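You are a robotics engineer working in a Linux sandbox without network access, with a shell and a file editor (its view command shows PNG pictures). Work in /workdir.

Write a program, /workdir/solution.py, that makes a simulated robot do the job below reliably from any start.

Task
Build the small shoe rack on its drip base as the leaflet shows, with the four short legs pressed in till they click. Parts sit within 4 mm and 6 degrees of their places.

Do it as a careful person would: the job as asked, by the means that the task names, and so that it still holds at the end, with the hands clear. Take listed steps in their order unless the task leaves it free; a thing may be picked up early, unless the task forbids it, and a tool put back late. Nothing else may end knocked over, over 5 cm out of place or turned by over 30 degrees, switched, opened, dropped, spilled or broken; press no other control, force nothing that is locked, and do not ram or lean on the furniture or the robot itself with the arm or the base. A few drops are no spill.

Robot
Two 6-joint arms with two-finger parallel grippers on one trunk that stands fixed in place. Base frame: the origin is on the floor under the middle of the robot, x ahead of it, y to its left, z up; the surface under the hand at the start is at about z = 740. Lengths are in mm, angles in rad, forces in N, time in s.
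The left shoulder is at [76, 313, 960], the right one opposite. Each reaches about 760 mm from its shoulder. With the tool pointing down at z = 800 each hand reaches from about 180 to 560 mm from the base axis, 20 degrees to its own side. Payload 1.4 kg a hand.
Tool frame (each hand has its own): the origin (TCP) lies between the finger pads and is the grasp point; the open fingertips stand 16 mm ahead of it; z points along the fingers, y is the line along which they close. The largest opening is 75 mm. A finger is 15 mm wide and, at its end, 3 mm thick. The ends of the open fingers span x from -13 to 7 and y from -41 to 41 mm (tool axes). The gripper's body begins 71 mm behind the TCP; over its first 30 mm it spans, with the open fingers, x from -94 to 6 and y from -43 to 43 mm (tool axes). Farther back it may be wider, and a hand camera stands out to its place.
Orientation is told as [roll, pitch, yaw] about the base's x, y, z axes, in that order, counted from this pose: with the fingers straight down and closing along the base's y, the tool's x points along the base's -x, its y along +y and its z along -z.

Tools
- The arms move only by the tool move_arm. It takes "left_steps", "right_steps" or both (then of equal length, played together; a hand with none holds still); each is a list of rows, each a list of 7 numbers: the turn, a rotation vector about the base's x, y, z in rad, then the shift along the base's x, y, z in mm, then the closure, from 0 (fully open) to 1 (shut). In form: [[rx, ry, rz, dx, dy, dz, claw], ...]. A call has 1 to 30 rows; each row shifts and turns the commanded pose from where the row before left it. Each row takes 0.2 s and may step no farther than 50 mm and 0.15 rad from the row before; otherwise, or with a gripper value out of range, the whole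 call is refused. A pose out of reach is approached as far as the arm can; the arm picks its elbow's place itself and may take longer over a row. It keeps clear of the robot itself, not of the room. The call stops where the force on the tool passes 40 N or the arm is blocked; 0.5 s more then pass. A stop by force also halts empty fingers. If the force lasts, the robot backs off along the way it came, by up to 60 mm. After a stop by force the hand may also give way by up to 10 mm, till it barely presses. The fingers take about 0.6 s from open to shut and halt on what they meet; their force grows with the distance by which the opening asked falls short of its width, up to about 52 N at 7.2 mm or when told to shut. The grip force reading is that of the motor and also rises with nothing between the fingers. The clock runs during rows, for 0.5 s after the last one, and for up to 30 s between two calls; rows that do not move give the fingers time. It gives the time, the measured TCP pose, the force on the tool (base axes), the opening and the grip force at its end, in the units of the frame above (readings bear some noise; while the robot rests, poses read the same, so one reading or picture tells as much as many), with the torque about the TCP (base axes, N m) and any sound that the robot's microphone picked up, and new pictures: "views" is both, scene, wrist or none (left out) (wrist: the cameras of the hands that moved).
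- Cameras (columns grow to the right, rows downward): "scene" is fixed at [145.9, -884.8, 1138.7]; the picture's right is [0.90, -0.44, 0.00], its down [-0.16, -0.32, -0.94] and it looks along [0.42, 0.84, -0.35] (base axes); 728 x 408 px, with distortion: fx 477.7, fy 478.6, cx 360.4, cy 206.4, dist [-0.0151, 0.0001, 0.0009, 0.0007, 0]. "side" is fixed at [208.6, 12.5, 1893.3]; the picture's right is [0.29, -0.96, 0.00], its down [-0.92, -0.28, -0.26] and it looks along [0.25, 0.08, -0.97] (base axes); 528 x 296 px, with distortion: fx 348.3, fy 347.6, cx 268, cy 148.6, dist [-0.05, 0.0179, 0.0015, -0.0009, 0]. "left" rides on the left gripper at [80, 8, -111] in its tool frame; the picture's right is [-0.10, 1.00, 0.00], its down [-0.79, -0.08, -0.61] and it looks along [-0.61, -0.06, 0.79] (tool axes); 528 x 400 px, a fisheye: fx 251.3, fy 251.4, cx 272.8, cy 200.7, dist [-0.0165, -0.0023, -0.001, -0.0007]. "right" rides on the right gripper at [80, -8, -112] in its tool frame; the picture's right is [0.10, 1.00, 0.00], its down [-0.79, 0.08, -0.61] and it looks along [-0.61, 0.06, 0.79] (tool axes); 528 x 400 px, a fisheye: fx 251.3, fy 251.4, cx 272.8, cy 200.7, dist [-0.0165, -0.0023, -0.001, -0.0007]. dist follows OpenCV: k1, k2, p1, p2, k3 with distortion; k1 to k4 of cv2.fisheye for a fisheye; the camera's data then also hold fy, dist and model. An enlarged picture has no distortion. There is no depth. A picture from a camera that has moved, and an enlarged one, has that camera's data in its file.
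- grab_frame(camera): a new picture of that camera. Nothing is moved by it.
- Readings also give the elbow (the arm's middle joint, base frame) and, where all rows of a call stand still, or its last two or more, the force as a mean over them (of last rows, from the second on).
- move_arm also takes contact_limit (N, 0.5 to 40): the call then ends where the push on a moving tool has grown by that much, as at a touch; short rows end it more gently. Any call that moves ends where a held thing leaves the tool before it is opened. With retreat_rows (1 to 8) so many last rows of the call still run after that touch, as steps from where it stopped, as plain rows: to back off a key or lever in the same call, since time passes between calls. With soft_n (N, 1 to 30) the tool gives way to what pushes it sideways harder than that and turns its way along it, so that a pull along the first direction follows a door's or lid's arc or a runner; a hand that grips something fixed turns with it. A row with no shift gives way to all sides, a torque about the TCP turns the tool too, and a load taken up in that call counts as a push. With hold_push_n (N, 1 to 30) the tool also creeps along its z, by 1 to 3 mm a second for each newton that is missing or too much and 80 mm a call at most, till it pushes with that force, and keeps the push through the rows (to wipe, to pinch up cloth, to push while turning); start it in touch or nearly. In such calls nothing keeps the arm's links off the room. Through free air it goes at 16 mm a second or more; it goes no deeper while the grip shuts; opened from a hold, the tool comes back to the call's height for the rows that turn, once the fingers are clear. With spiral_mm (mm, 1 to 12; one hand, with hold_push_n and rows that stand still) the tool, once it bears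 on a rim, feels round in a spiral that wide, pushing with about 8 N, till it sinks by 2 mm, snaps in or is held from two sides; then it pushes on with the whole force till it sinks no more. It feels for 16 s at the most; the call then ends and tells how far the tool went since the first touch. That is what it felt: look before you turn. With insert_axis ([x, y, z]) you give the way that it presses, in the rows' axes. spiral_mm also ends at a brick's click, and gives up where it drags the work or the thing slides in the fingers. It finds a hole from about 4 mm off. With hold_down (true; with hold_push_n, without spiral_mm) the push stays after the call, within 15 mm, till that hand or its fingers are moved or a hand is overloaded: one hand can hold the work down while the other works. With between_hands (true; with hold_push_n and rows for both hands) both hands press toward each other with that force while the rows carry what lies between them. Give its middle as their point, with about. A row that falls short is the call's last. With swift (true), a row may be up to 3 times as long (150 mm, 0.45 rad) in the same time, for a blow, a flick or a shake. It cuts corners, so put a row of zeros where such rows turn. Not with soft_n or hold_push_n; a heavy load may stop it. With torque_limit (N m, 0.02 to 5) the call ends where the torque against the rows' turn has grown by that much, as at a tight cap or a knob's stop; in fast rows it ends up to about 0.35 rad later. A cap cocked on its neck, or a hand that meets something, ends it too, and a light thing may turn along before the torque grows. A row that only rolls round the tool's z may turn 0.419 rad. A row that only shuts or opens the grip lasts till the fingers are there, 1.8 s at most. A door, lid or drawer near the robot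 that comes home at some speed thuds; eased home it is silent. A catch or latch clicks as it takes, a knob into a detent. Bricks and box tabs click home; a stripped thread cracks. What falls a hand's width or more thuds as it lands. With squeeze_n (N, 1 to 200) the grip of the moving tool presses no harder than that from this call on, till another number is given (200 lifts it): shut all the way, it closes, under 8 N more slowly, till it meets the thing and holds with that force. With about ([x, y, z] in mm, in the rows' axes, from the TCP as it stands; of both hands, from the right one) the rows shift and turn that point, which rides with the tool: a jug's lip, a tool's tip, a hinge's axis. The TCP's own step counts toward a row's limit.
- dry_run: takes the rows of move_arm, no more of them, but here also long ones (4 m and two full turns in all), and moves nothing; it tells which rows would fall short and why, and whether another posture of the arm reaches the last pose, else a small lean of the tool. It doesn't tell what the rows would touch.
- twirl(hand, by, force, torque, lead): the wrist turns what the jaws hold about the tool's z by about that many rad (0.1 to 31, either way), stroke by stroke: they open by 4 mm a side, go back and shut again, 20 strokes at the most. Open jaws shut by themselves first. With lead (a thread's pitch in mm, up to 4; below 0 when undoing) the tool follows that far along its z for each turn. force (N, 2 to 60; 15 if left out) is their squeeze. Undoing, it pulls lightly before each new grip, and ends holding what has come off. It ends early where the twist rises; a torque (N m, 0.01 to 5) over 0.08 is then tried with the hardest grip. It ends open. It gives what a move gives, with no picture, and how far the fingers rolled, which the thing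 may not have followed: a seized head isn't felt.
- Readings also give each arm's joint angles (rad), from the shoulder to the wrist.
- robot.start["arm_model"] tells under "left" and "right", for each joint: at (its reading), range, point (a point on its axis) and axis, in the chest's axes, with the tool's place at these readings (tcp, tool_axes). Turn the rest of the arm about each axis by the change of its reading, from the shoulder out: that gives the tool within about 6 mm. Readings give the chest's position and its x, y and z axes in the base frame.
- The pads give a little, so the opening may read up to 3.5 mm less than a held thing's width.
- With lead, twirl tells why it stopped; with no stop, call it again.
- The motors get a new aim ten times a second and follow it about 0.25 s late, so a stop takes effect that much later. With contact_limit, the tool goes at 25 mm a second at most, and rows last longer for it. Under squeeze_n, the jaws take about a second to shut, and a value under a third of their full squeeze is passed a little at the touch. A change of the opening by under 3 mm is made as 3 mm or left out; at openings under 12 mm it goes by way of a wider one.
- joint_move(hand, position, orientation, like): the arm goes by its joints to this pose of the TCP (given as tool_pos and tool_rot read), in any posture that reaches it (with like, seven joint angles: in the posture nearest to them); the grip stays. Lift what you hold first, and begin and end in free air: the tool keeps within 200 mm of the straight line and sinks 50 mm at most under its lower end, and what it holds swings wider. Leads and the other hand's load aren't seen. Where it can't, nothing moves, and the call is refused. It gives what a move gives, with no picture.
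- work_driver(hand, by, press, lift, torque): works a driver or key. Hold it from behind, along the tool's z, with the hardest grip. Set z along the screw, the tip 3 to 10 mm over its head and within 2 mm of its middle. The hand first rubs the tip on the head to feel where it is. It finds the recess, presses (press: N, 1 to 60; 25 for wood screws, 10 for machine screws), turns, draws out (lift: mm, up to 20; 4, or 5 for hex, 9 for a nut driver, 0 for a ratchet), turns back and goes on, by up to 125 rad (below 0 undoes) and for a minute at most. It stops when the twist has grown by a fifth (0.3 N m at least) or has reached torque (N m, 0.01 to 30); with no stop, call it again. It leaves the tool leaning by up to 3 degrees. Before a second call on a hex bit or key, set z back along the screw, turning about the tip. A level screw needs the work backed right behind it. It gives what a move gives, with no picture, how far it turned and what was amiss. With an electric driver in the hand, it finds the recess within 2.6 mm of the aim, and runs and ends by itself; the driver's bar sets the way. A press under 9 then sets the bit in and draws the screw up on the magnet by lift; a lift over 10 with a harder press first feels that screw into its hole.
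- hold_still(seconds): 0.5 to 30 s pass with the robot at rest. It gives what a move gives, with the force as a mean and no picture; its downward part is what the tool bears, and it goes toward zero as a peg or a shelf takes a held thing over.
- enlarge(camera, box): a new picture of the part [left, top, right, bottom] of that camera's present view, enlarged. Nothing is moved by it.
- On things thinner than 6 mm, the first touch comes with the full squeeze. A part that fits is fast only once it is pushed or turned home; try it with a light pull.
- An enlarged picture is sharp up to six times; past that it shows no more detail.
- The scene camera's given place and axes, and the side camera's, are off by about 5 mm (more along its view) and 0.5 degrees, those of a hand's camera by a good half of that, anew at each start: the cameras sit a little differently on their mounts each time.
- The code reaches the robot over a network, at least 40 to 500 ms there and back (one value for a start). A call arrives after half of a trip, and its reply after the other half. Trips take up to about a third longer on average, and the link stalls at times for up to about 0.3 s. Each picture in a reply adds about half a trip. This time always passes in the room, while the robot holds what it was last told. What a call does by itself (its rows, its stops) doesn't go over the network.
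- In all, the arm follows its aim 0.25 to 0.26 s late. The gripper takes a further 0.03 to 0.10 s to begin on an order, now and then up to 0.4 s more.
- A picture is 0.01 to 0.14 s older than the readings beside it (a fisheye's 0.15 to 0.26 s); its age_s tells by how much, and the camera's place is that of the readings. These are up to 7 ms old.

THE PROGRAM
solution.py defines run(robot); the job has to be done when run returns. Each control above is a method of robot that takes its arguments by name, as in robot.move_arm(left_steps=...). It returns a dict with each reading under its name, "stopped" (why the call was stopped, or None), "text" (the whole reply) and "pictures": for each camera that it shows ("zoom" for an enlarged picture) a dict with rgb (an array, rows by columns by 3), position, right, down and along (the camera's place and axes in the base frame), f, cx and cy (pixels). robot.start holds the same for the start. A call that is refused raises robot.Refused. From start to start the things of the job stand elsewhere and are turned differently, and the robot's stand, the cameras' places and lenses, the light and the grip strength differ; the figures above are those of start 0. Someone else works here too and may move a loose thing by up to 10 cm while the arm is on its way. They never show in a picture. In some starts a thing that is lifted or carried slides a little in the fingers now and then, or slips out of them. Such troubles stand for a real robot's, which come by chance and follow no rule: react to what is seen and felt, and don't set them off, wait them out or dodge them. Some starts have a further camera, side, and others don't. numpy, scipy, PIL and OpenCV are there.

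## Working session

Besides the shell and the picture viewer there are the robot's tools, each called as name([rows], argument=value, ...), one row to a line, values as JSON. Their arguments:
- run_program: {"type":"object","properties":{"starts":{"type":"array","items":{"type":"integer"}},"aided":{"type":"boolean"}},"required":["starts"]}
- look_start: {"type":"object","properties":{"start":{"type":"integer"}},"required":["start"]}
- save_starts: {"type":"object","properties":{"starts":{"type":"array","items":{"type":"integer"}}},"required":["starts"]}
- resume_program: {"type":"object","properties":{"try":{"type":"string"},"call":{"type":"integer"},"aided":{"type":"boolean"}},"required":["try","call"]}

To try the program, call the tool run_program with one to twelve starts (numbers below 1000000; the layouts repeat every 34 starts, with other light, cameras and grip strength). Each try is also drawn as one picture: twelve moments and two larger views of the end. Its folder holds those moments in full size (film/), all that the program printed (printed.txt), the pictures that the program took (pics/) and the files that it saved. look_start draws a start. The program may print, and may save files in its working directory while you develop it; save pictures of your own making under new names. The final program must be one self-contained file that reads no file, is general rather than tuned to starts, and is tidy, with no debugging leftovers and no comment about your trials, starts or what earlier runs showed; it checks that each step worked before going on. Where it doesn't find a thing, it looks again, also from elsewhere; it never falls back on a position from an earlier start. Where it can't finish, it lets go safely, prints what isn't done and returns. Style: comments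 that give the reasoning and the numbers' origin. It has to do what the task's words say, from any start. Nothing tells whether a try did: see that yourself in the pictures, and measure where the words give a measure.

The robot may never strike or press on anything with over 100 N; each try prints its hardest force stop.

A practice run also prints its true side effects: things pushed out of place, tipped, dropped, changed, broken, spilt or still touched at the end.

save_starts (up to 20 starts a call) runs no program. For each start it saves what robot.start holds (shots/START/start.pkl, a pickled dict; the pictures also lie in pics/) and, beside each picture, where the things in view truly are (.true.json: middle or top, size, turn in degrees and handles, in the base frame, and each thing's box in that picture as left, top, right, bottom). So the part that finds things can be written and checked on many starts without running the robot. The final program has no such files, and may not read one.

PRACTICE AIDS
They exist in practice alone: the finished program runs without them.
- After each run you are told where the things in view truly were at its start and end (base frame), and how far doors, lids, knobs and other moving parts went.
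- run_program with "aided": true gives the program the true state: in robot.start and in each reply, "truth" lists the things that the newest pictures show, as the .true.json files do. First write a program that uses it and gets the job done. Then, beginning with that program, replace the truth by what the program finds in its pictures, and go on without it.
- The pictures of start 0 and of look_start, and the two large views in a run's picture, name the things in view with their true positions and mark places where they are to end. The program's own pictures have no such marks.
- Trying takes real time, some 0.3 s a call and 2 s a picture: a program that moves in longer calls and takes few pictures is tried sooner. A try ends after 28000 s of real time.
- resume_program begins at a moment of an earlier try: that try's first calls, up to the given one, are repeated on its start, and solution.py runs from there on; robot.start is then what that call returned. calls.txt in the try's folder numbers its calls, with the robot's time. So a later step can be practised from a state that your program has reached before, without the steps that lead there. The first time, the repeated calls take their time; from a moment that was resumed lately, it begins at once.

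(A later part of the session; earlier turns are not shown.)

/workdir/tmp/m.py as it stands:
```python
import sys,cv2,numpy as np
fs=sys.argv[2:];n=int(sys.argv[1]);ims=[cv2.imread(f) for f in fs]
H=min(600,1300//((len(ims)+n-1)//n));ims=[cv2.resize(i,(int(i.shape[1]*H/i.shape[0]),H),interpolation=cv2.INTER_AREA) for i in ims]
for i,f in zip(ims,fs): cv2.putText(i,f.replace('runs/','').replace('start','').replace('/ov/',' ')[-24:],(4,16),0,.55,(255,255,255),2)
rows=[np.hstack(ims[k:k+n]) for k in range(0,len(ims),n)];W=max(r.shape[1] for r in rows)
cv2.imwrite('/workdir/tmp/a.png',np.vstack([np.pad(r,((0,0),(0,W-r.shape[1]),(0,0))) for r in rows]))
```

run_program(starts=[19,31,43,59,3,9], aided=true)

```text
start 19: the program ran to its end; ended at 237 s after 79 calls; force stops 0; side effects: none; picture: runs/026_start19/film.png
truly, at the start (base frame, mm): drip base middle [469.0, 23.0, 754.0], turned -78.0 degrees; long post middle [424.0, 454.0, 811.0], turned -78.0 degrees; long post middle [434.0, 408.0, 811.0], turned -78.0 degrees; long post middle [444.0, 362.0, 811.0], turned -78.0 degrees; long post middle [453.0, 317.0, 811.0], turned -78.0 degrees; side bar middle [215.0, 113.0, 762.0], turned -2.0 degrees; side bar middle [251.0, -177.0, 762.0], turned 177.0 degrees; shelf rod middle [492.0, -264.0, 763.0], turned -12.0 degrees; shelf rod middle [484.0, -301.0, 763.0], turned -12.0 degrees; shelf rod middle [476.0, -338.0, 763.0], turned -12.0 degrees; side bar middle [274.0, 94.0, 762.0], turned -170.0 degrees; side bar middle [298.0, -87.0, 762.0], turned -2.0 degrees; shelf rod middle [468.0, -376.0, 763.0], turned -12.0 degrees; shelf rod middle [460.0, -413.0, 763.0], turned -12.0 degrees; shelf rod middle [452.0, -450.0, 763.0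], turned -12.0 degrees; hoop handle middle [316.0, 360.0, 784.0], turned 12.0 degrees
truly, at the end (base frame, mm): drip base middle [469.0, 23.0, 754.0], turned -78.0 degrees; long post middle [424.0, 454.0, 811.0], turned -78.0 degrees; long post middle [434.0, 408.0, 811.0], turned -78.0 degrees; long post middle [444.0, 362.0, 811.0], turned -78.0 degrees; long post middle [453.0, 317.0, 811.0], turned -78.0 degrees; side bar middle [215.0, 113.0, 762.0], turned -2.0 degrees; side bar middle [251.0, -177.0, 762.0], turned 177.0 degrees; shelf rod middle [492.0, -264.0, 763.0], turned -12.0 degrees; shelf rod middle [484.0, -301.0, 763.0], turned -12.0 degrees; shelf rod middle [476.0, -338.0, 763.0], turned -12.0 degrees; side bar middle [274.0, 94.0, 762.0], turned -170.0 degrees; side bar middle [298.0, -87.0, 762.0], turned -2.0 degrees; shelf rod middle [468.0, -376.0, 763.0], turned -12.0 degrees; shelf rod middle [460.0, -413.0, 763.0], turned -12.0 degrees; shelf rod middle [452.0, -450.0, 763.0], turned -12.0 degrees; hoop handle middle [316.0, 360.0, 784.0], turned 12.0 degrees
                                                                                                                                                                                                                                                                                                                                                                                                                                                                                                                                                                                                                                                                                                                                                                                                                                                                                                                                                                                                                                                                                                                                                                                                                                                                                                                                     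                                                                                                                                                                                                                                                                                                                                                                                                                                                                                                                                                                                                                                                                                                                                                                                                                                                                                                                                                                                                                                                                                                                                                                                                                             DeadEnd("the bar can't be found")

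start 31: the program ran to its end; ended at 1931 s after 809 calls; force stops 0; side effects: none; picture: runs/026_start31/film.png
truly, at the start (base frame, mm): drip base middle [607.0, -27.0, 754.0], turned 179.0 degrees; long post middle [621.0, 454.0, 811.0], turned -79.0 degrees; long post middle [630.0, 409.0, 811.0], turned -79.0 degrees; long post middle [638.0, 363.0, 811.0], turned -79.0 degrees; long post middle [647.0, 317.0, 811.0], turned -79.0 degrees; side bar middle [577.0, 205.0, 762.0], turned 85.0 degrees; side bar middle [324.0, 76.0, 762.0], turned -20.0 degrees; shelf rod middle [475.0, -239.0, 763.0], turned 1.0 degrees; shelf rod middle [476.0, -277.0, 763.0], turned 1.0 degrees; shelf rod middle [477.0, -315.0, 763.0], turned 1.0 degrees; side bar middle [398.0, 105.0, 762.0], turned -180.0 degrees; side bar middle [479.0, -178.0, 762.0], turned -87.0 degrees; shelf rod middle [478.0, -353.0, 763.0], turned 1.0 degrees; shelf rod middle [478.0, -391.0, 763.0], turned 1.0 degrees; shelf rod middle [479.0, -429.0, 763.0], turned 1.0 degrees; hoop handle middle [511.0, 363.0, 784.0], turned 11.0 degrees
truly, at the end (base frame, mm): drip base middle [556.0, 26.0, 754.0], turned 138.0 degrees; long post middle [718.0, -26.0, 877.0], turned -84.0 degrees; long post middle [488.0, 182.0, 877.0], turned -102.0 degrees; long post middle [394.0, 78.0, 877.0], turned -117.0 degrees; long post middle [624.0, -130.0, 877.0], turned -148.0 degrees; side bar middle [441.0, 130.0, 944.0], turned -42.0 degrees; side bar middle [671.0, -79.0, 944.0], turned 138.0 degrees; shelf rod middle [557.0, 26.0, 817.0], turned -42.0 degrees; shelf rod middle [583.0, 56.0, 817.0], turned -42.0 degrees; shelf rod middle [555.0, 27.0, 951.0], turned -42.0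 degrees; side bar middle [671.0, -78.0, 810.0], turned 138.0 degrees; side bar middle [441.0, 130.0, 810.0], turned -42.0 degrees; shelf rod middle [528.0, -2.0, 951.0], turned -42.0 degrees; shelf rod middle [529.0, -3.0, 817.0], turned -42.0 degrees; shelf rod middle [583.0, 55.0, 951.0], turned -42.0 degrees; hoop handle middle [671.0, -79.0, 984.0], turned -42.0 degrees
                                                                                                                                                                                                                                                                                                                                                                                                                                                                                                                                                                                                                                                                                                                                                                                                                                                                                                                                                                                                                                                                                                                                                                                                                                                                                                                                                                                                                                                                                                                                                                                                                                                                                                                                                                                                                                                                                                                                                                                                                                                                                                      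                                                                                                                                                                                                                                                                                                                                                                                                                                                                                         DONE

start 43: the program ran to its end; ended at 1370 s after 601 calls; force stops 0; side effects: none; picture: runs/026_start43/film.png
truly, at the start (base frame, mm): drip base middle [584.0, 23.0, 754.0], turned -91.0 degrees; long post middle [697.0, 423.0, 811.0], turned -90.0 degrees; long post middle [697.0, 376.0, 811.0], turned -90.0 degrees; long post middle [697.0, 329.0, 811.0], turned -90.0 degrees; long post middle [697.0, 283.0, 811.0], turned -90.0 degrees; side bar middle [341.0, 227.0, 762.0], turned 4.0 degrees; side bar middle [331.0, -37.0, 762.0], turned -168.0 degrees; shelf rod middle [481.0, -237.0, 763.0], turned 6.0 degrees; shelf rod middle [485.0, -275.0, 763.0], turned 6.0 degrees; shelf rod middle [489.0, -313.0, 763.0], turned 6.0 degrees; side bar middle [388.0, 174.0, 762.0], turned 178.0 degrees; side bar middle [401.0, -55.0, 762.0], turned -5.0 degrees; shelf rod middle [494.0, -350.0, 763.0], turned 6.0 degrees; shelf rod middle [498.0, -388.0, 763.0], turned 6.0 degrees; shelf rod middle [502.0, -426.0, 763.0], turned 6.0 degrees; hoop handle middle [572.0, 352.0, 784.0], turned 0.0 degrees
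truly, at the end (base frame, mm): drip base middle [572.0, 22.0, 754.0], turned -88.0 degrees; long post middle [648.0, -131.0, 877.0], turned -86.0 degrees; long post middle [508.0, -137.0, 877.0], turned -133.0 degrees; long post middle [412.0, 285.0, 746.0], turned -159.0 degrees; long post middle [570.0, 119.0, 772.0], turned 153.0 degrees; side bar middle [414.0, 20.0, 762.0], turned -164.0 degrees; side bar middle [495.0, 212.0, 765.0], turned -83.0 degrees; shelf rod middle [551.0, 19.0, 786.0], turned 100.0 degrees; shelf rod middle [578.0, 21.0, 786.0], turned 105.0 degrees; shelf rod middle [489.0, -313.0, 763.0], turned 6.0 degrees; side bar middle [578.0, -133.0, 810.0], turned 92.0 degrees; side bar middle [349.0, -68.0, 762.0], turned 37.0 degrees; shelf rod middle [494.0, -350.0, 763.0], turned 6.0 degrees; shelf rod middle [523.0, 20.0, 796.0], turned 96.0 degrees; shelf rod middle [502.0, -426.0, 763.0], turned 6.0 degrees; hoop handle middle [571.0, 352.0, 784.0], turned 0.0 degrees
                                                                                                                                                                                                                                                                                                                                                                                                                                                                                                                                                                                                                                                                                                                                                                                                                                                                                                                                                                                                                                                                                                                                                                                                                                                                                                                                                                                                                                      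                                                                                                                                                                                                                                                                                                                                                                                                                                                                                                                                                                                                                                                                                                                                                                                                                                                                                                                                                                                                                                                                                                                           DeadEnd('the left arm fell short')

start 59: the program ran to its end; ended at 1518 s after 638 calls; force stops 0; side effects: none; picture: runs/026_start59/film.png
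truly, at the start (base frame, mm): drip base middle [441.0, -11.0, 754.0], turned -94.0 degrees; long post middle [576.0, 413.0, 811.0], turned -95.0 degrees; long post middle [572.0, 367.0, 811.0], turned -95.0 degrees; long post middle [568.0, 320.0, 811.0], turned -95.0 degrees; long post middle [563.0, 274.0, 811.0], turned -95.0 degrees; side bar middle [226.0, 160.0, 762.0], turned -6.0 degrees; side bar middle [231.0, -130.0, 762.0], turned 176.0 degrees; shelf rod middle [427.0, -278.0, 763.0], turned -2.0 degrees; shelf rod middle [426.0, -316.0, 763.0], turned -2.0 degrees; shelf rod middle [424.0, -354.0, 763.0], turned -2.0 degrees; side bar middle [291.0, 111.0, 762.0], turned 173.0 degrees; side bar middle [292.0, -156.0, 762.0], turned 10.0 degrees; shelf rod middle [423.0, -392.0, 763.0], turned -2.0 degrees; shelf rod middle [422.0, -430.0, 763.0], turned -2.0 degrees; shelf rod middle [421.0, -468.0, 763.0], turned -2.0 degrees; hoop handle middle [445.0, 355.0, 784.0], turned -5.0 degrees
truly, at the end (base frame, mm): drip base middle [441.0, -11.0, 754.0], turned -94.0 degrees; long post middle [500.0, -171.0, 877.0], turned -155.0 degrees; long post middle [522.0, 139.0, 877.0], turned -124.0 degrees; long post middle [361.0, -161.0, 877.0], turned -154.0 degrees; long post middle [382.0, 149.0, 877.0], turned -108.0 degrees; side bar middle [452.0, 144.0, 944.0], turned -94.0 degrees; side bar middle [430.0, -166.0, 944.0], turned 86.0 degrees; shelf rod middle [442.0, -10.0, 817.0], turned 86.0 degrees; shelf rod middle [481.0, -12.0, 817.0], turned 86.0 degrees; shelf rod middle [442.0, -10.0, 951.0], turned 86.0 degrees; side bar middle [452.0, 144.0, 810.0], turned -94.0 degrees; side bar middle [431.0, -166.0, 810.0], turned 86.0 degrees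; shelf rod middle [401.0, -8.0, 951.0], turned 86.0 degrees; shelf rod middle [401.0, -9.0, 817.0], turned 86.0 degrees; shelf rod middle [481.0, -14.0, 951.0], turned 86.0 degrees; hoop handle middle [452.0, 144.0, 984.0], turned -94.0 degrees
                                                                                                                                                                                                                                                                                                                                                                                                                                                                                                                                                                                                                                                                                                                                                                                                                                                                                                                                                                                                                                                                                                                                                                                                                                                                                                                                                                                                                                                                                                                                                                                                                                                                                                                                                                                                                                                                                                                                                                                                                                                                                                                                                                                                                                          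                                                                                                                                                                                                                                                                                                                                                     DONE

start 3: the program ran to its end; ended at 2617 s after 1129 calls; force stops 0; side effects: none; picture: runs/026_start3/film.png
truly, at the start (base frame, mm): drip base middle [700.0, -23.0, 754.0], turned -81.0 degrees; long post middle [647.0, 401.0, 811.0], turned -76.0 degrees; long post middle [658.0, 356.0, 811.0], turned -76.0 degrees; long post middle [669.0, 311.0, 811.0], turned -76.0 degrees; long post middle [680.0, 265.0, 811.0], turned -76.0 degrees; side bar middle [454.0, 72.0, 762.0], turned 0.0 degrees; side bar middle [438.0, -122.0, 762.0], turned -180.0 degrees; shelf rod middle [525.0, -308.0, 763.0], turned -2.0 degrees; shelf rod middle [524.0, -346.0, 763.0], turned -2.0 degrees; shelf rod middle [523.0, -384.0, 763.0], turned -2.0 degrees; side bar middle [517.0, 43.0, 762.0], turned 175.0 degrees; side bar middle [500.0, -168.0, 762.0], turned 162.0 degrees; shelf rod middle [522.0, -422.0, 763.0], turned -2.0 degrees; shelf rod middle [521.0, -460.0, 763.0], turned -2.0 degrees; shelf rod middle [520.0, -498.0, 763.0], turned -2.0 degrees; hoop handle middle [542.0, 303.0, 784.0], turned 14.0 degrees
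truly, at the end (base frame, mm): drip base middle [631.0, -13.0, 754.0], turned -84.0 degrees; long post middle [718.0, -159.0, 877.0], turned 158.0 degrees; long post middle [683.0, 149.0, 877.0], turned -84.0 degrees; long post middle [544.0, 133.0, 877.0], turned -92.0 degrees; long post middle [579.0, -174.0, 877.0], turned -143.0 degrees; side bar middle [614.0, 141.0, 944.0], turned -84.0 degrees; side bar middle [648.0, -167.0, 944.0], turned 96.0 degrees; shelf rod middle [671.0, -8.0, 817.0], turned 96.0 degrees; shelf rod middle [631.0, -13.0, 817.0], turned 96.0 degrees; shelf rod middle [631.0, -14.0, 951.0], turned 96.0 degrees; side bar middle [614.0, 141.0, 810.0], turned -84.0 degrees; side bar middle [648.0, -167.0, 810.0], turned 96.0 degrees; shelf rod middle [591.0, -19.0, 951.0], turned 96.0 degrees; shelf rod middle [591.0, -17.0, 817.0], turned 96.0 degrees; shelf rod middle [671.0, -10.0, 951.0], turned 96.0 degrees; hoop handle middle [648.0, -167.0, 984.0], turned -84.0 degrees
                                                                                                                                                                                                                                                                                                                                                                                                                                                                                                                                                                                                                                                                                                                                                                                                                                                                                                                                                                                                                                                                                                                                                                                                                                                                                                                                                                                                                                  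                                                                                                                                                                                                                                                                                                                                                                                                                                                                                                                                                                                                                                                                                                                                                                                                                                                                                                                                                                                                                                                                                                                               Trouble('the left arm fell short')

start 9: the program ran to its end; ended at 1736 s after 711 calls; force stops 0; side effects: none; picture: runs/026_start9/film.png
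truly, at the start (base frame, mm): drip base middle [584.0, 23.0, 754.0], turned -91.0 degrees; long post middle [697.0, 423.0, 811.0], turned -90.0 degrees; long post middle [697.0, 376.0, 811.0], turned -90.0 degrees; long post middle [697.0, 329.0, 811.0], turned -90.0 degrees; long post middle [697.0, 283.0, 811.0], turned -90.0 degrees; side bar middle [341.0, 227.0, 762.0], turned 4.0 degrees; side bar middle [331.0, -37.0, 762.0], turned -168.0 degrees; shelf rod middle [481.0, -237.0, 763.0], turned 6.0 degrees; shelf rod middle [485.0, -275.0, 763.0], turned 6.0 degrees; shelf rod middle [489.0, -313.0, 763.0], turned 6.0 degrees; side bar middle [388.0, 174.0, 762.0], turned 178.0 degrees; side bar middle [401.0, -55.0, 762.0], turned -5.0 degrees; shelf rod middle [494.0, -350.0, 763.0], turned 6.0 degrees; shelf rod middle [498.0, -388.0, 763.0], turned 6.0 degrees; shelf rod middle [502.0, -426.0, 763.0], turned 6.0 degrees; hoop handle middle [572.0, 352.0, 784.0], turned 0.0 degrees
truly, at the end (base frame, mm): drip base middle [585.0, 23.0, 754.0], turned -91.0 degrees; long post middle [652.0, -134.0, 877.0], turned -92.0 degrees; long post middle [512.0, -131.0, 877.0], turned -137.0 degrees; long post middle [658.0, 176.0, 877.0], turned -106.0 degrees; long post middle [518.0, 179.0, 877.0], turned -107.0 degrees; side bar middle [588.0, 177.0, 944.0], turned -91.0 degrees; side bar middle [588.0, 178.0, 810.0], turned -91.0 degrees; shelf rod middle [585.0, 22.0, 817.0], turned 89.0 degrees; shelf rod middle [625.0, 21.0, 817.0], turned 89.0 degrees; shelf rod middle [585.0, 23.0, 951.0], turned 89.0 degrees; side bar middle [582.0, -132.0, 810.0], turned 89.0 degrees; side bar middle [582.0, -132.0, 944.0], turned 89.0 degrees; shelf rod middle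 [545.0, 25.0, 951.0], turned 89.0 degrees; shelf rod middle [545.0, 25.0, 817.0], turned 89.0 degrees; shelf rod middle [625.0, 23.0, 951.0], turned 89.0 degrees; hoop handle middle [588.0, 177.0, 984.0], turned -91.0 degrees
                                                                                                                                                                                                                                                                                                                                                                                                                                                                                                                                                                                                                                                                                                                                                                                                                                                                                                                                                                                                                                                                                                                                                                                                                                                                                                                                                                                                                                                                                                                                                                                                                                                                                                                                                                                                                                                                                                                                                                                                                                                                                                                                                                                                                                                             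                                                                                                                                                                                                                                                                                                                                  DONE
```

```bash
cd /workdir; for s in 31 59 9 3 43; do echo "#### $s"; grep -E "Trying anew|TROUBLE|!! [^h]|INSPECT|hunt|While|drag" runs/026_start$s/printed.txt | cut -c1-220 | head -50; done
```

```text
#### 31
== drag cost 0.8 left [-157.   68.   34.] z[ 0.26  0.22 -0.94] -> [570.  69.] -72
    * drag [ 1.  -1.9  0.   0.   0.   4.9]
    * drag [5.6 8.6 0.  0.  0.  7.4]
    * drag [16.1 23.4  0.   0.   0.   7.2]
    * drag [24.2 23.5  0.   0.   0.   7.3]
    * drag [25.2 15.4  0.   0.   0.   7.9]
    * drag [30.1  7.8  0.   0.   0.  11.8]
   [70] !! stopped in row 19 (left hand): the held thing left the tool; the commanded pose is now the measured one
Trying anew: the left arm was stopped: stopped in row 19 (left hand): the held thing left the tool; the commanded pose is now the measured one.
== drag cost 0.8 left [-158.  -73.   34.] z[ 0.38  0.32 -0.87] -> [550.   2.] -52
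    * drag [8.  8.2 0.  0.  0.  1.2]
    * drag [ 9.  12.6  0.   0.   0.   2.5]
    * drag [ 6.6 14.1  0.   0.   0.   4.7]
    * drag [ 7.1 18.5  0.   0.   0.   6.5]
    * drag [10.6 23.4  0.   0.   0.   7.9]
    * drag [10.2 24.5  0.   0.   0.   6. ]
    * drag [12.9 25.2  0.   0.   0.   6.1]
    * drag [ 9.1 21.   0.   0.   0.   7.4]
Trying anew: the bar stands elsewhere than it seemed.
Trying anew: the bar isn't where it was.
INSPECT l0.71/0 l0.54/0 l0.26/3 l0.26/3 b0.69/116 b0.73/101 r0.68/71 r0.75/82 r0.83/66 p0.71/14 p0.48/12 p0.76/17 p0.71/23 b0.76/190 b0.77/105 r0.62/109 r0.73/126 r0.77/128 h0.89/130 h0.93/86
#### 59
Trying anew: the bar stands elsewhere than it seemed.
Trying anew: the bar stands elsewhere than it seemed.
INSPECT l0.23/1 l0.59/2 l0.26/0 l0.57/1 b0.68/125 b0.67/116 r0.68/96 r0.67/148 r0.60/187 p0.58/20 p0.76/31 p0.46/13 p0.75/21 b0.68/182 b0.64/160 r0.63/120 r0.46/165 r0.30/169 h0.71/124 h0.74/102
#### 9
INSPECT l0.23/1 l0.29/4 l0.65/1 l0.70/0 b0.72/68 b0.71/129 r0.69/61 r0.57/65 r0.61/99 p0.68/11 p0.79/15 p0.69/22 p0.80/16 b0.75/65 b0.73/196 r0.54/76 r0.56/80 r0.54/82 h0.71/7 h0.85/132
#### 3
== drag cost 0.8 left [158.  73.  34.] z[-0.38 -0.32 -0.87] -> [659.   6.] 89
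    * drag [ 5.4 -3.4  0.   0.   0.   0.8]
    * drag [ 9.6 -5.9  0.   0.   0.   1.8]
    * drag [ 8.  -2.3  0.   0.   0.   1.5]
    * drag [6.4 0.4 0.  0.  0.  2. ]
    * drag [8.3 0.2 0.  0.  0.  2.6]
== drag cost 0.8 left [158.  73.  34.] z[-0.38 -0.32 -0.87] -> [643. -53.] 96
    * drag [ 4.5  5.3  0.   0.   0.  -0.1]
    * drag [6.5 9.7 0.  0.  0.  0.8]
    * drag [ 7.6 13.2  0.   0.   0.   1.9]
    * drag [ 9.5 15.7  0.   0.   0.   2.7]
    * drag [9.9 8.7 0.  0.  0.  3. ]
    * drag [11.1  4.3  0.   0.   0.   3.6]
    * drag [12.8  7.   0.   0.   0.   4.3]
    * drag [12.4  6.2  0.   0.   0.   6.2]
== drag cost 0.8 left [158.  73.  34.] z[-0.38 -0.32 -0.87] -> [655. -46.] 92
    * drag [-1.5  0.6  0.   0.   0.   2. ]
    * drag [-1.2  1.1  0.   0.   0.   3.2]
    * drag [-0.9  1.5  0.   0.   0.   4.4]
    * drag [8.  5.4 0.  0.  0.  2.8]
    * drag [10.4  7.4  0.   0.   0.   3.1]
    * drag [12.6  9.1  0.   0.   0.   3.4]
    * drag [13.8 10.9  0.   0.   0.   3.5]
    * drag [13.9 11.2  0.   0.   0.   4.6]
== drag cost 0.8 left [158.  73.  34.] z[-0.38 -0.32 -0.87] -> [629. -10.] 96
    * drag [ 6.2 -3.2  0.   0.   0.   0. ]
    * drag [ 8.4 -4.6  0.   0.   0.   0.5]
    * drag [ 6.5 -3.2  0.   0.   0.   1.1]
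    * drag [ 4.5 -1.2  0.   0.   0.   1.2]
    * drag [3.3 0.4 0.  0.  0.  1.1]
    * drag [2.4 2.  0.  0.  0.  0.9]
    * drag [3.2 1.8 0.  0.  0.  1. ]
    * drag [3.2 1.6 0.  0.  0.  1.1]
Trying anew: something is in the right hand's way.
Trying anew: something is in the right hand's way.
   [258] !! stopped in row 4 (right hand): the arm was blocked; the commanded pose is now the measured one
Trying anew: the rod doesn't go in.
Trying anew: something is in the left hand's way.
Trying anew: something is in the left hand's way.
Trying anew: the left arm fell short.
Trying anew: the left arm fell short.
Trying anew: the handle isn't where it was.
Trying anew: the left arm fell short.
Trying anew: the handle isn't where it was.
Trying anew: the handle isn't where it was.
Trying anew: the left arm fell short.
Trying anew: the left arm fell short.
Trying anew: the left arm fell short.
While leaving: the left arm fell short.
While leaving: the left arm fell short.
#### 43
Trying anew: the left arm fell short.
   [491] !! stopped in row 1 (left hand): the arm was blocked; the commanded pose is now the measured one
Trying anew: the left arm was stopped: stopped in row 1 (left hand): the arm was blocked; the commanded pose is now the measured one.
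Trying anew: the left arm was stopped: stopped in row 30 (left hand): the arm was blocked; the commanded pose is now the measured one.
   [498] !! stopped in row 14 (left hand): the arm was blocked; the commanded pose is now the measured one
Trying anew: the left arm was stopped: stopped in row 14 (left hand): the arm was blocked; the commanded pose is now the measured one.
Trying anew: the left arm fell short.
Trying anew: the bar stands elsewhere than it seemed.
Trying anew: the left arm fell short.
Trying anew: the left arm fell short.
Trying anew: the left arm fell short.
Trying anew: the left arm fell short.
Trying anew: the left arm fell short.
Trying anew: the left arm fell short.
Trying anew: the left arm fell short.
Trying anew: the left arm fell short.
Trying anew: the left arm fell short.
Trying anew: the left arm fell short.
Trying anew: the left arm fell short.
Trying anew: the left arm fell short.
Trying anew: the left arm fell short.
Trying anew: the left arm fell short.
While leaving: the left arm fell short.
While leaving: the left arm fell short.
While leaving: the left arm fell short.
```

```bash
cd /workdir && grep -E "scout|lead|confirm|face" runs/026_start19/printed.txt | cut -c1-170 | head -90
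```

```text
  [3] scout1 l [1.2 -0.7 1.2 2.8 1.0 -1.1] known ['base'] cpu 2
  [6] scout2 r [-12.9 -4.7 3.2 0.6 -7.6 2.6] known ['base'] cpu 8
  lead rest [ 457. -376.] 77
  [8] scout3 r [-6.4 -4.3 8.2 -2.4 0.6 0.6] known ['base', 'rest'] cpu 13
  lead holder [349. 357.] 11
  [10] scout4 l [-0.3 -6.1 -1.9 -0.8 0.9 -0.6] known ['base', 'rest', 'holder'] cpu 16
  lead bar [287. -99.] 177
      find bar face [286. -98.] 177 hit 59/54 worst 0.00
      find bar confirm [286. -98.] -3 hit 165/212 worst 0.00
  [13] scout5 r [-6.5 8.3 3.1 2.1 -1.7 -0.0] known ['base', 'rest', 'holder', 'leaflet', 'bar'] cpu 20
  lead bar [ 239. -187.] 176
      find bar face [ 238. -188.] 176 hit 49/57 worst 0.00
      find bar confirm [ 238. -188.] 176 hit 171/227 worst 0.00
  [16] scout6 r [-12.7 6.7 2.1 1.3 1.5 0.2] known ['base', 'rest', 'holder', 'leaflet', 'bar', 'bar'] cpu 23
  lead bar [268.  84.] 9
      find bar face [267.  82.] -171 hit 25/35 worst 0.00
      find bar confirm [267.  82.] -171 hit 122/174 worst 0.00
  [19] scout7 l [-1.4 0.7 -4.7 1.1 0.1 0.7] known ['base', 'rest', 'holder', 'leaflet', 'bar', 'bar', 'bar'] cpu 26
  lead bar [207. 107.] 177
  [22] scout8 l [1.0 -2.7 1.5 -0.2 1.2 0.2] known ['base', 'rest', 'holder', 'leaflet', 'bar', 'bar', 'bar'] cpu 28
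  [24] scout9 l [1.2 0.0 0.3 0.5 0.0 0.2] known ['base', 'rest', 'holder', 'leaflet', 'bar', 'bar', 'bar'] cpu 30
  [26] scout10 r [-5.1 1.1 -2.7 0.1 -0.2 -0.9] known ['base', 'rest', 'holder', 'leaflet', 'bar', 'bar', 'bar'] cpu 32
  [28] scout11 l [-1.2 -1.9 -0.1 -0.1 0.2 0.1] known ['base', 'rest', 'holder', 'leaflet', 'bar', 'bar', 'bar'] cpu 34
  [30] scout12 r [-2.5 -6.3 -3.0 -0.4 0.1 -0.5] known ['base', 'rest', 'holder', 'leaflet', 'bar', 'bar', 'bar'] cpu 36
  [32] scout13 l [1.2 -1.7 1.4 0.0 0.3 0.2] known ['base', 'rest', 'holder', 'leaflet', 'bar', 'bar', 'bar'] cpu 38
  [34] scout14 r [-0.4 -1.1 -3.0 0.1 0.1 0.5] known ['base', 'rest', 'holder', 'leaflet', 'bar', 'bar', 'bar'] cpu 39
  [36] scout15 l [1.1 -0.5 -0.1 -0.3 0.1 0.0] known ['base', 'rest', 'holder', 'leaflet', 'bar', 'bar', 'bar'] cpu 41
  [38] scout16 r [-0.3 -1.2 0.8 -0.3 -0.0 0.1] known ['base', 'rest', 'holder', 'leaflet', 'bar', 'bar', 'bar'] cpu 43
  [40] scout17 l [0.8 -1.5 0.2 -0.4 0.1 -0.2] known ['base', 'rest', 'holder', 'leaflet', 'bar', 'bar', 'bar'] cpu 45
  [42] scout18 r [-0.8 1.7 -2.3 -0.0 -0.0 0.1] known ['base', 'rest', 'holder', 'leaflet', 'bar', 'bar', 'bar'] cpu 47
  [44] scout19 l [0.4 0.1 -0.5 0.3 -0.0 0.2] known ['base', 'rest', 'holder', 'leaflet', 'bar', 'bar', 'bar'] cpu 49
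  [46] scout20 r [0.1 -1.8 1.8 0.3 -0.1 0.0] known ['base', 'rest', 'holder', 'leaflet', 'bar', 'bar', 'bar'] cpu 51
  [48] scout21 l [0.1 -0.9 0.7 0.1 0.1 0.0] known ['base', 'rest', 'holder', 'leaflet', 'bar', 'bar', 'bar'] cpu 53
  [50] scout22 r [-1.2 1.8 -1.6 -0.0 -0.1 0.0] known ['base', 'rest', 'holder', 'leaflet', 'bar', 'bar', 'bar'] cpu 55
  [52] scout23 l [0.8 -1.0 1.5 0.5 0.1 0.1] known ['base', 'rest', 'holder', 'leaflet', 'bar', 'bar', 'bar'] cpu 56
  [55] scout24 r [-1.6 -3.5 -0.7 0.0 -0.0 0.0] known ['base', 'rest', 'holder', 'leaflet', 'bar', 'bar', 'bar'] cpu 58
  [57] scout25 l [-0.1 -0.8 1.6 -0.0 0.4 0.1] known ['base', 'rest', 'holder', 'leaflet', 'bar', 'bar', 'bar'] cpu 60
  [59] scout26 r [-1.8 -0.3 -1.6 0.3 -0.7 0.3] known ['base', 'rest', 'holder', 'leaflet', 'bar', 'bar', 'bar'] cpu 62
  [61] scout27 l [0.8 -0.5 0.0 -0.5 -0.0 -0.1] known ['base', 'rest', 'holder', 'leaflet', 'bar', 'bar', 'bar'] cpu 63
  [63] scout28 r [-1.8 -2.9 0.5 -0.2 0.1 -0.0] known ['base', 'rest', 'holder', 'leaflet', 'bar', 'bar', 'bar'] cpu 65
  [65] scout29 l [-0.5 0.1 -0.3 0.1 0.1 0.2] known ['base', 'rest', 'holder', 'leaflet', 'bar', 'bar', 'bar'] cpu 67
  [67] scout30 r [-0.5 1.1 0.3 0.3 0.2 -0.2] known ['base', 'rest', 'holder', 'leaflet', 'bar', 'bar', 'bar'] cpu 68
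  [69] scout31 l [0.0 0.1 1.9 0.1 0.0 0.0] known ['base', 'rest', 'holder', 'leaflet', 'bar', 'bar', 'bar'] cpu 70
  [71] scout32 r [-1.3 -2.7 1.9 -0.4 0.4 -0.1] known ['base', 'rest', 'holder', 'leaflet', 'bar', 'bar', 'bar'] cpu 72
  [73] scout33 l [-0.5 -1.0 0.5 -0.5 0.2 -0.1] known ['base', 'rest', 'holder', 'leaflet', 'bar', 'bar', 'bar'] cpu 73
```

```bash
cd /workdir && sed -n '/scout7/,/scout12/p' runs/026_start19/printed.txt | grep -v "    \[" | cut -c1-150 | head -60; ls runs/026_start19/ov | head -30; python3 tmp/m.py 3 runs/026_start19/ov/00{6,7,8,9}_0.jpg runs/026_start19/ov/01{0,1}_0.jpg
```

```text
  [19] scout7 l [-1.4 0.7 -4.7 1.1 0.1 0.7] known ['base', 'rest', 'holder', 'leaflet', 'bar', 'bar', 'bar'] cpu 26
      find bar 0.49 [207. 104.] 177 hit 31/52 worst 0.60
      find bar 0.45 [268.  83.] -170 hit 34/51 worst 0.68
      find bar 0.43 [204. 117.] 11 hit 15/55 worst 0.28
      find bar 0.43 [215.  84.] -22 hit 17/57 worst 0.30
      find bar 0.4 [ 250. -183.] -13 hit 16/34 worst 0.47
      find bar 0.4 [280.  13.] 10 hit 17/40 worst 0.43
  lead bar [207. 107.] 177
      find bar 0.55 [205. 105.] -177 hit 25/55 worst 0.45
      find bar 0.42 [203. 131.] -1 hit 20/62 worst 0.33
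      find bar 0.38 [239. 124.] 38 hit 19/54 worst 0.34
      find bar 0.34 [201. 106.] 158 hit 18/62 worst 0.29
      find bar 0.33 [223. 152.] 46 hit 18/61 worst 0.29
      find hand fit [394.  74.] -103 hit 276/364 worst 0.00
  [22] scout8 l [1.0 -2.7 1.5 -0.2 1.2 0.2] known ['base', 'rest', 'holder', 'leaflet', 'bar', 'bar', 'bar'] cpu 28
      find bar 0.55 [205. 105.] -177 hit 25/55 worst 0.46
      find bar 0.44 [288. -99.] 177 hit 38/53 worst 0.71
      find bar 0.42 [267.  82.] -171 hit 46/62 worst 0.74
      find bar 0.42 [204. 105.] 0 hit 30/56 worst 0.54
      find bar 0.39 [282.  -3.] -171 hit 14/57 worst 0.24
      find bar 0.38 [202. 158.] 19 hit 19/64 worst 0.29
      find hand fit [433.   6.] -152 hit 327/397 worst 0.00
  [24] scout9 l [1.2 0.0 0.3 0.5 0.0 0.2] known ['base', 'rest', 'holder', 'leaflet', 'bar', 'bar', 'bar'] cpu 30
      find bar 0.43 [672. 659.] 154 hit -3/30 worst -0.10
      find hand fit [ 253. -112.] -16 hit 458/579 worst 0.00
  [26] scout10 r [-5.1 1.1 -2.7 0.1 -0.2 -0.9] known ['base', 'rest', 'holder', 'leaflet', 'bar', 'bar', 'bar'] cpu 32
      find bar 0.61 [207. 104.] -2 hit 37/50 worst 0.75
      find bar 0.52 [207. 131.] 176 hit 8/55 worst 0.15
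      find bar 0.43 [267.  83.] -171 hit 53/68 worst 0.77
      find bar 0.42 [207. 103.] -3 hit 36/48 worst 0.76
      find bar 0.41 [ 288. -100.] 177 hit 43/61 worst 0.70
      find bar 0.4 [286. -13.] 13 hit 21/64 worst 0.33
      find hand fit [444. 143.] -106 hit 293/399 worst 0.00
  [28] scout11 l [-1.2 -1.9 -0.1 -0.1 0.2 0.1] known ['base', 'rest', 'holder', 'leaflet', 'bar', 'bar', 'bar'] cpu 34
      find bar 0.47 [209. 116.] -168 hit 22/57 worst 0.38
      find bar 0.43 [266.  84.] -171 hit 39/61 worst 0.63
      find bar 0.42 [288. -98.] 177 hit 30/47 worst 0.64
      find bar 0.39 [290. -14.] -174 hit 12/58 worst 0.20
      find bar 0.37 [211. 156.] 17 hit 11/63 worst 0.18
      find bar 0.36 [163.  16.] 118 hit 14/61 worst 0.24
      find hand fit [ 496. -219.] -62 hit 274/381 worst 0.00
  [30] scout12 r [-2.5 -6.3 -3.0 -0.4 0.1 -0.5] known ['base', 'rest', 'holder', 'leaflet', 'bar', 'bar', 'bar'] cpu 36
001.pkl
001_0.jpg
002.pkl
002_0.jpg
003.pkl
003_0.jpg
004.pkl
004_0.jpg
005.pkl
005_0.jpg
005_1.jpg
006.pkl
006_0.jpg
006_1.jpg
007.pkl
007_0.jpg
007_1.jpg
008.pkl
008_0.jpg
009.pkl
009_0.jpg
010.pkl
010_0.jpg
011.pkl
011_0.jpg
012.pkl
012_0.jpg
013.pkl
013_0.jpg
014.pkl
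```

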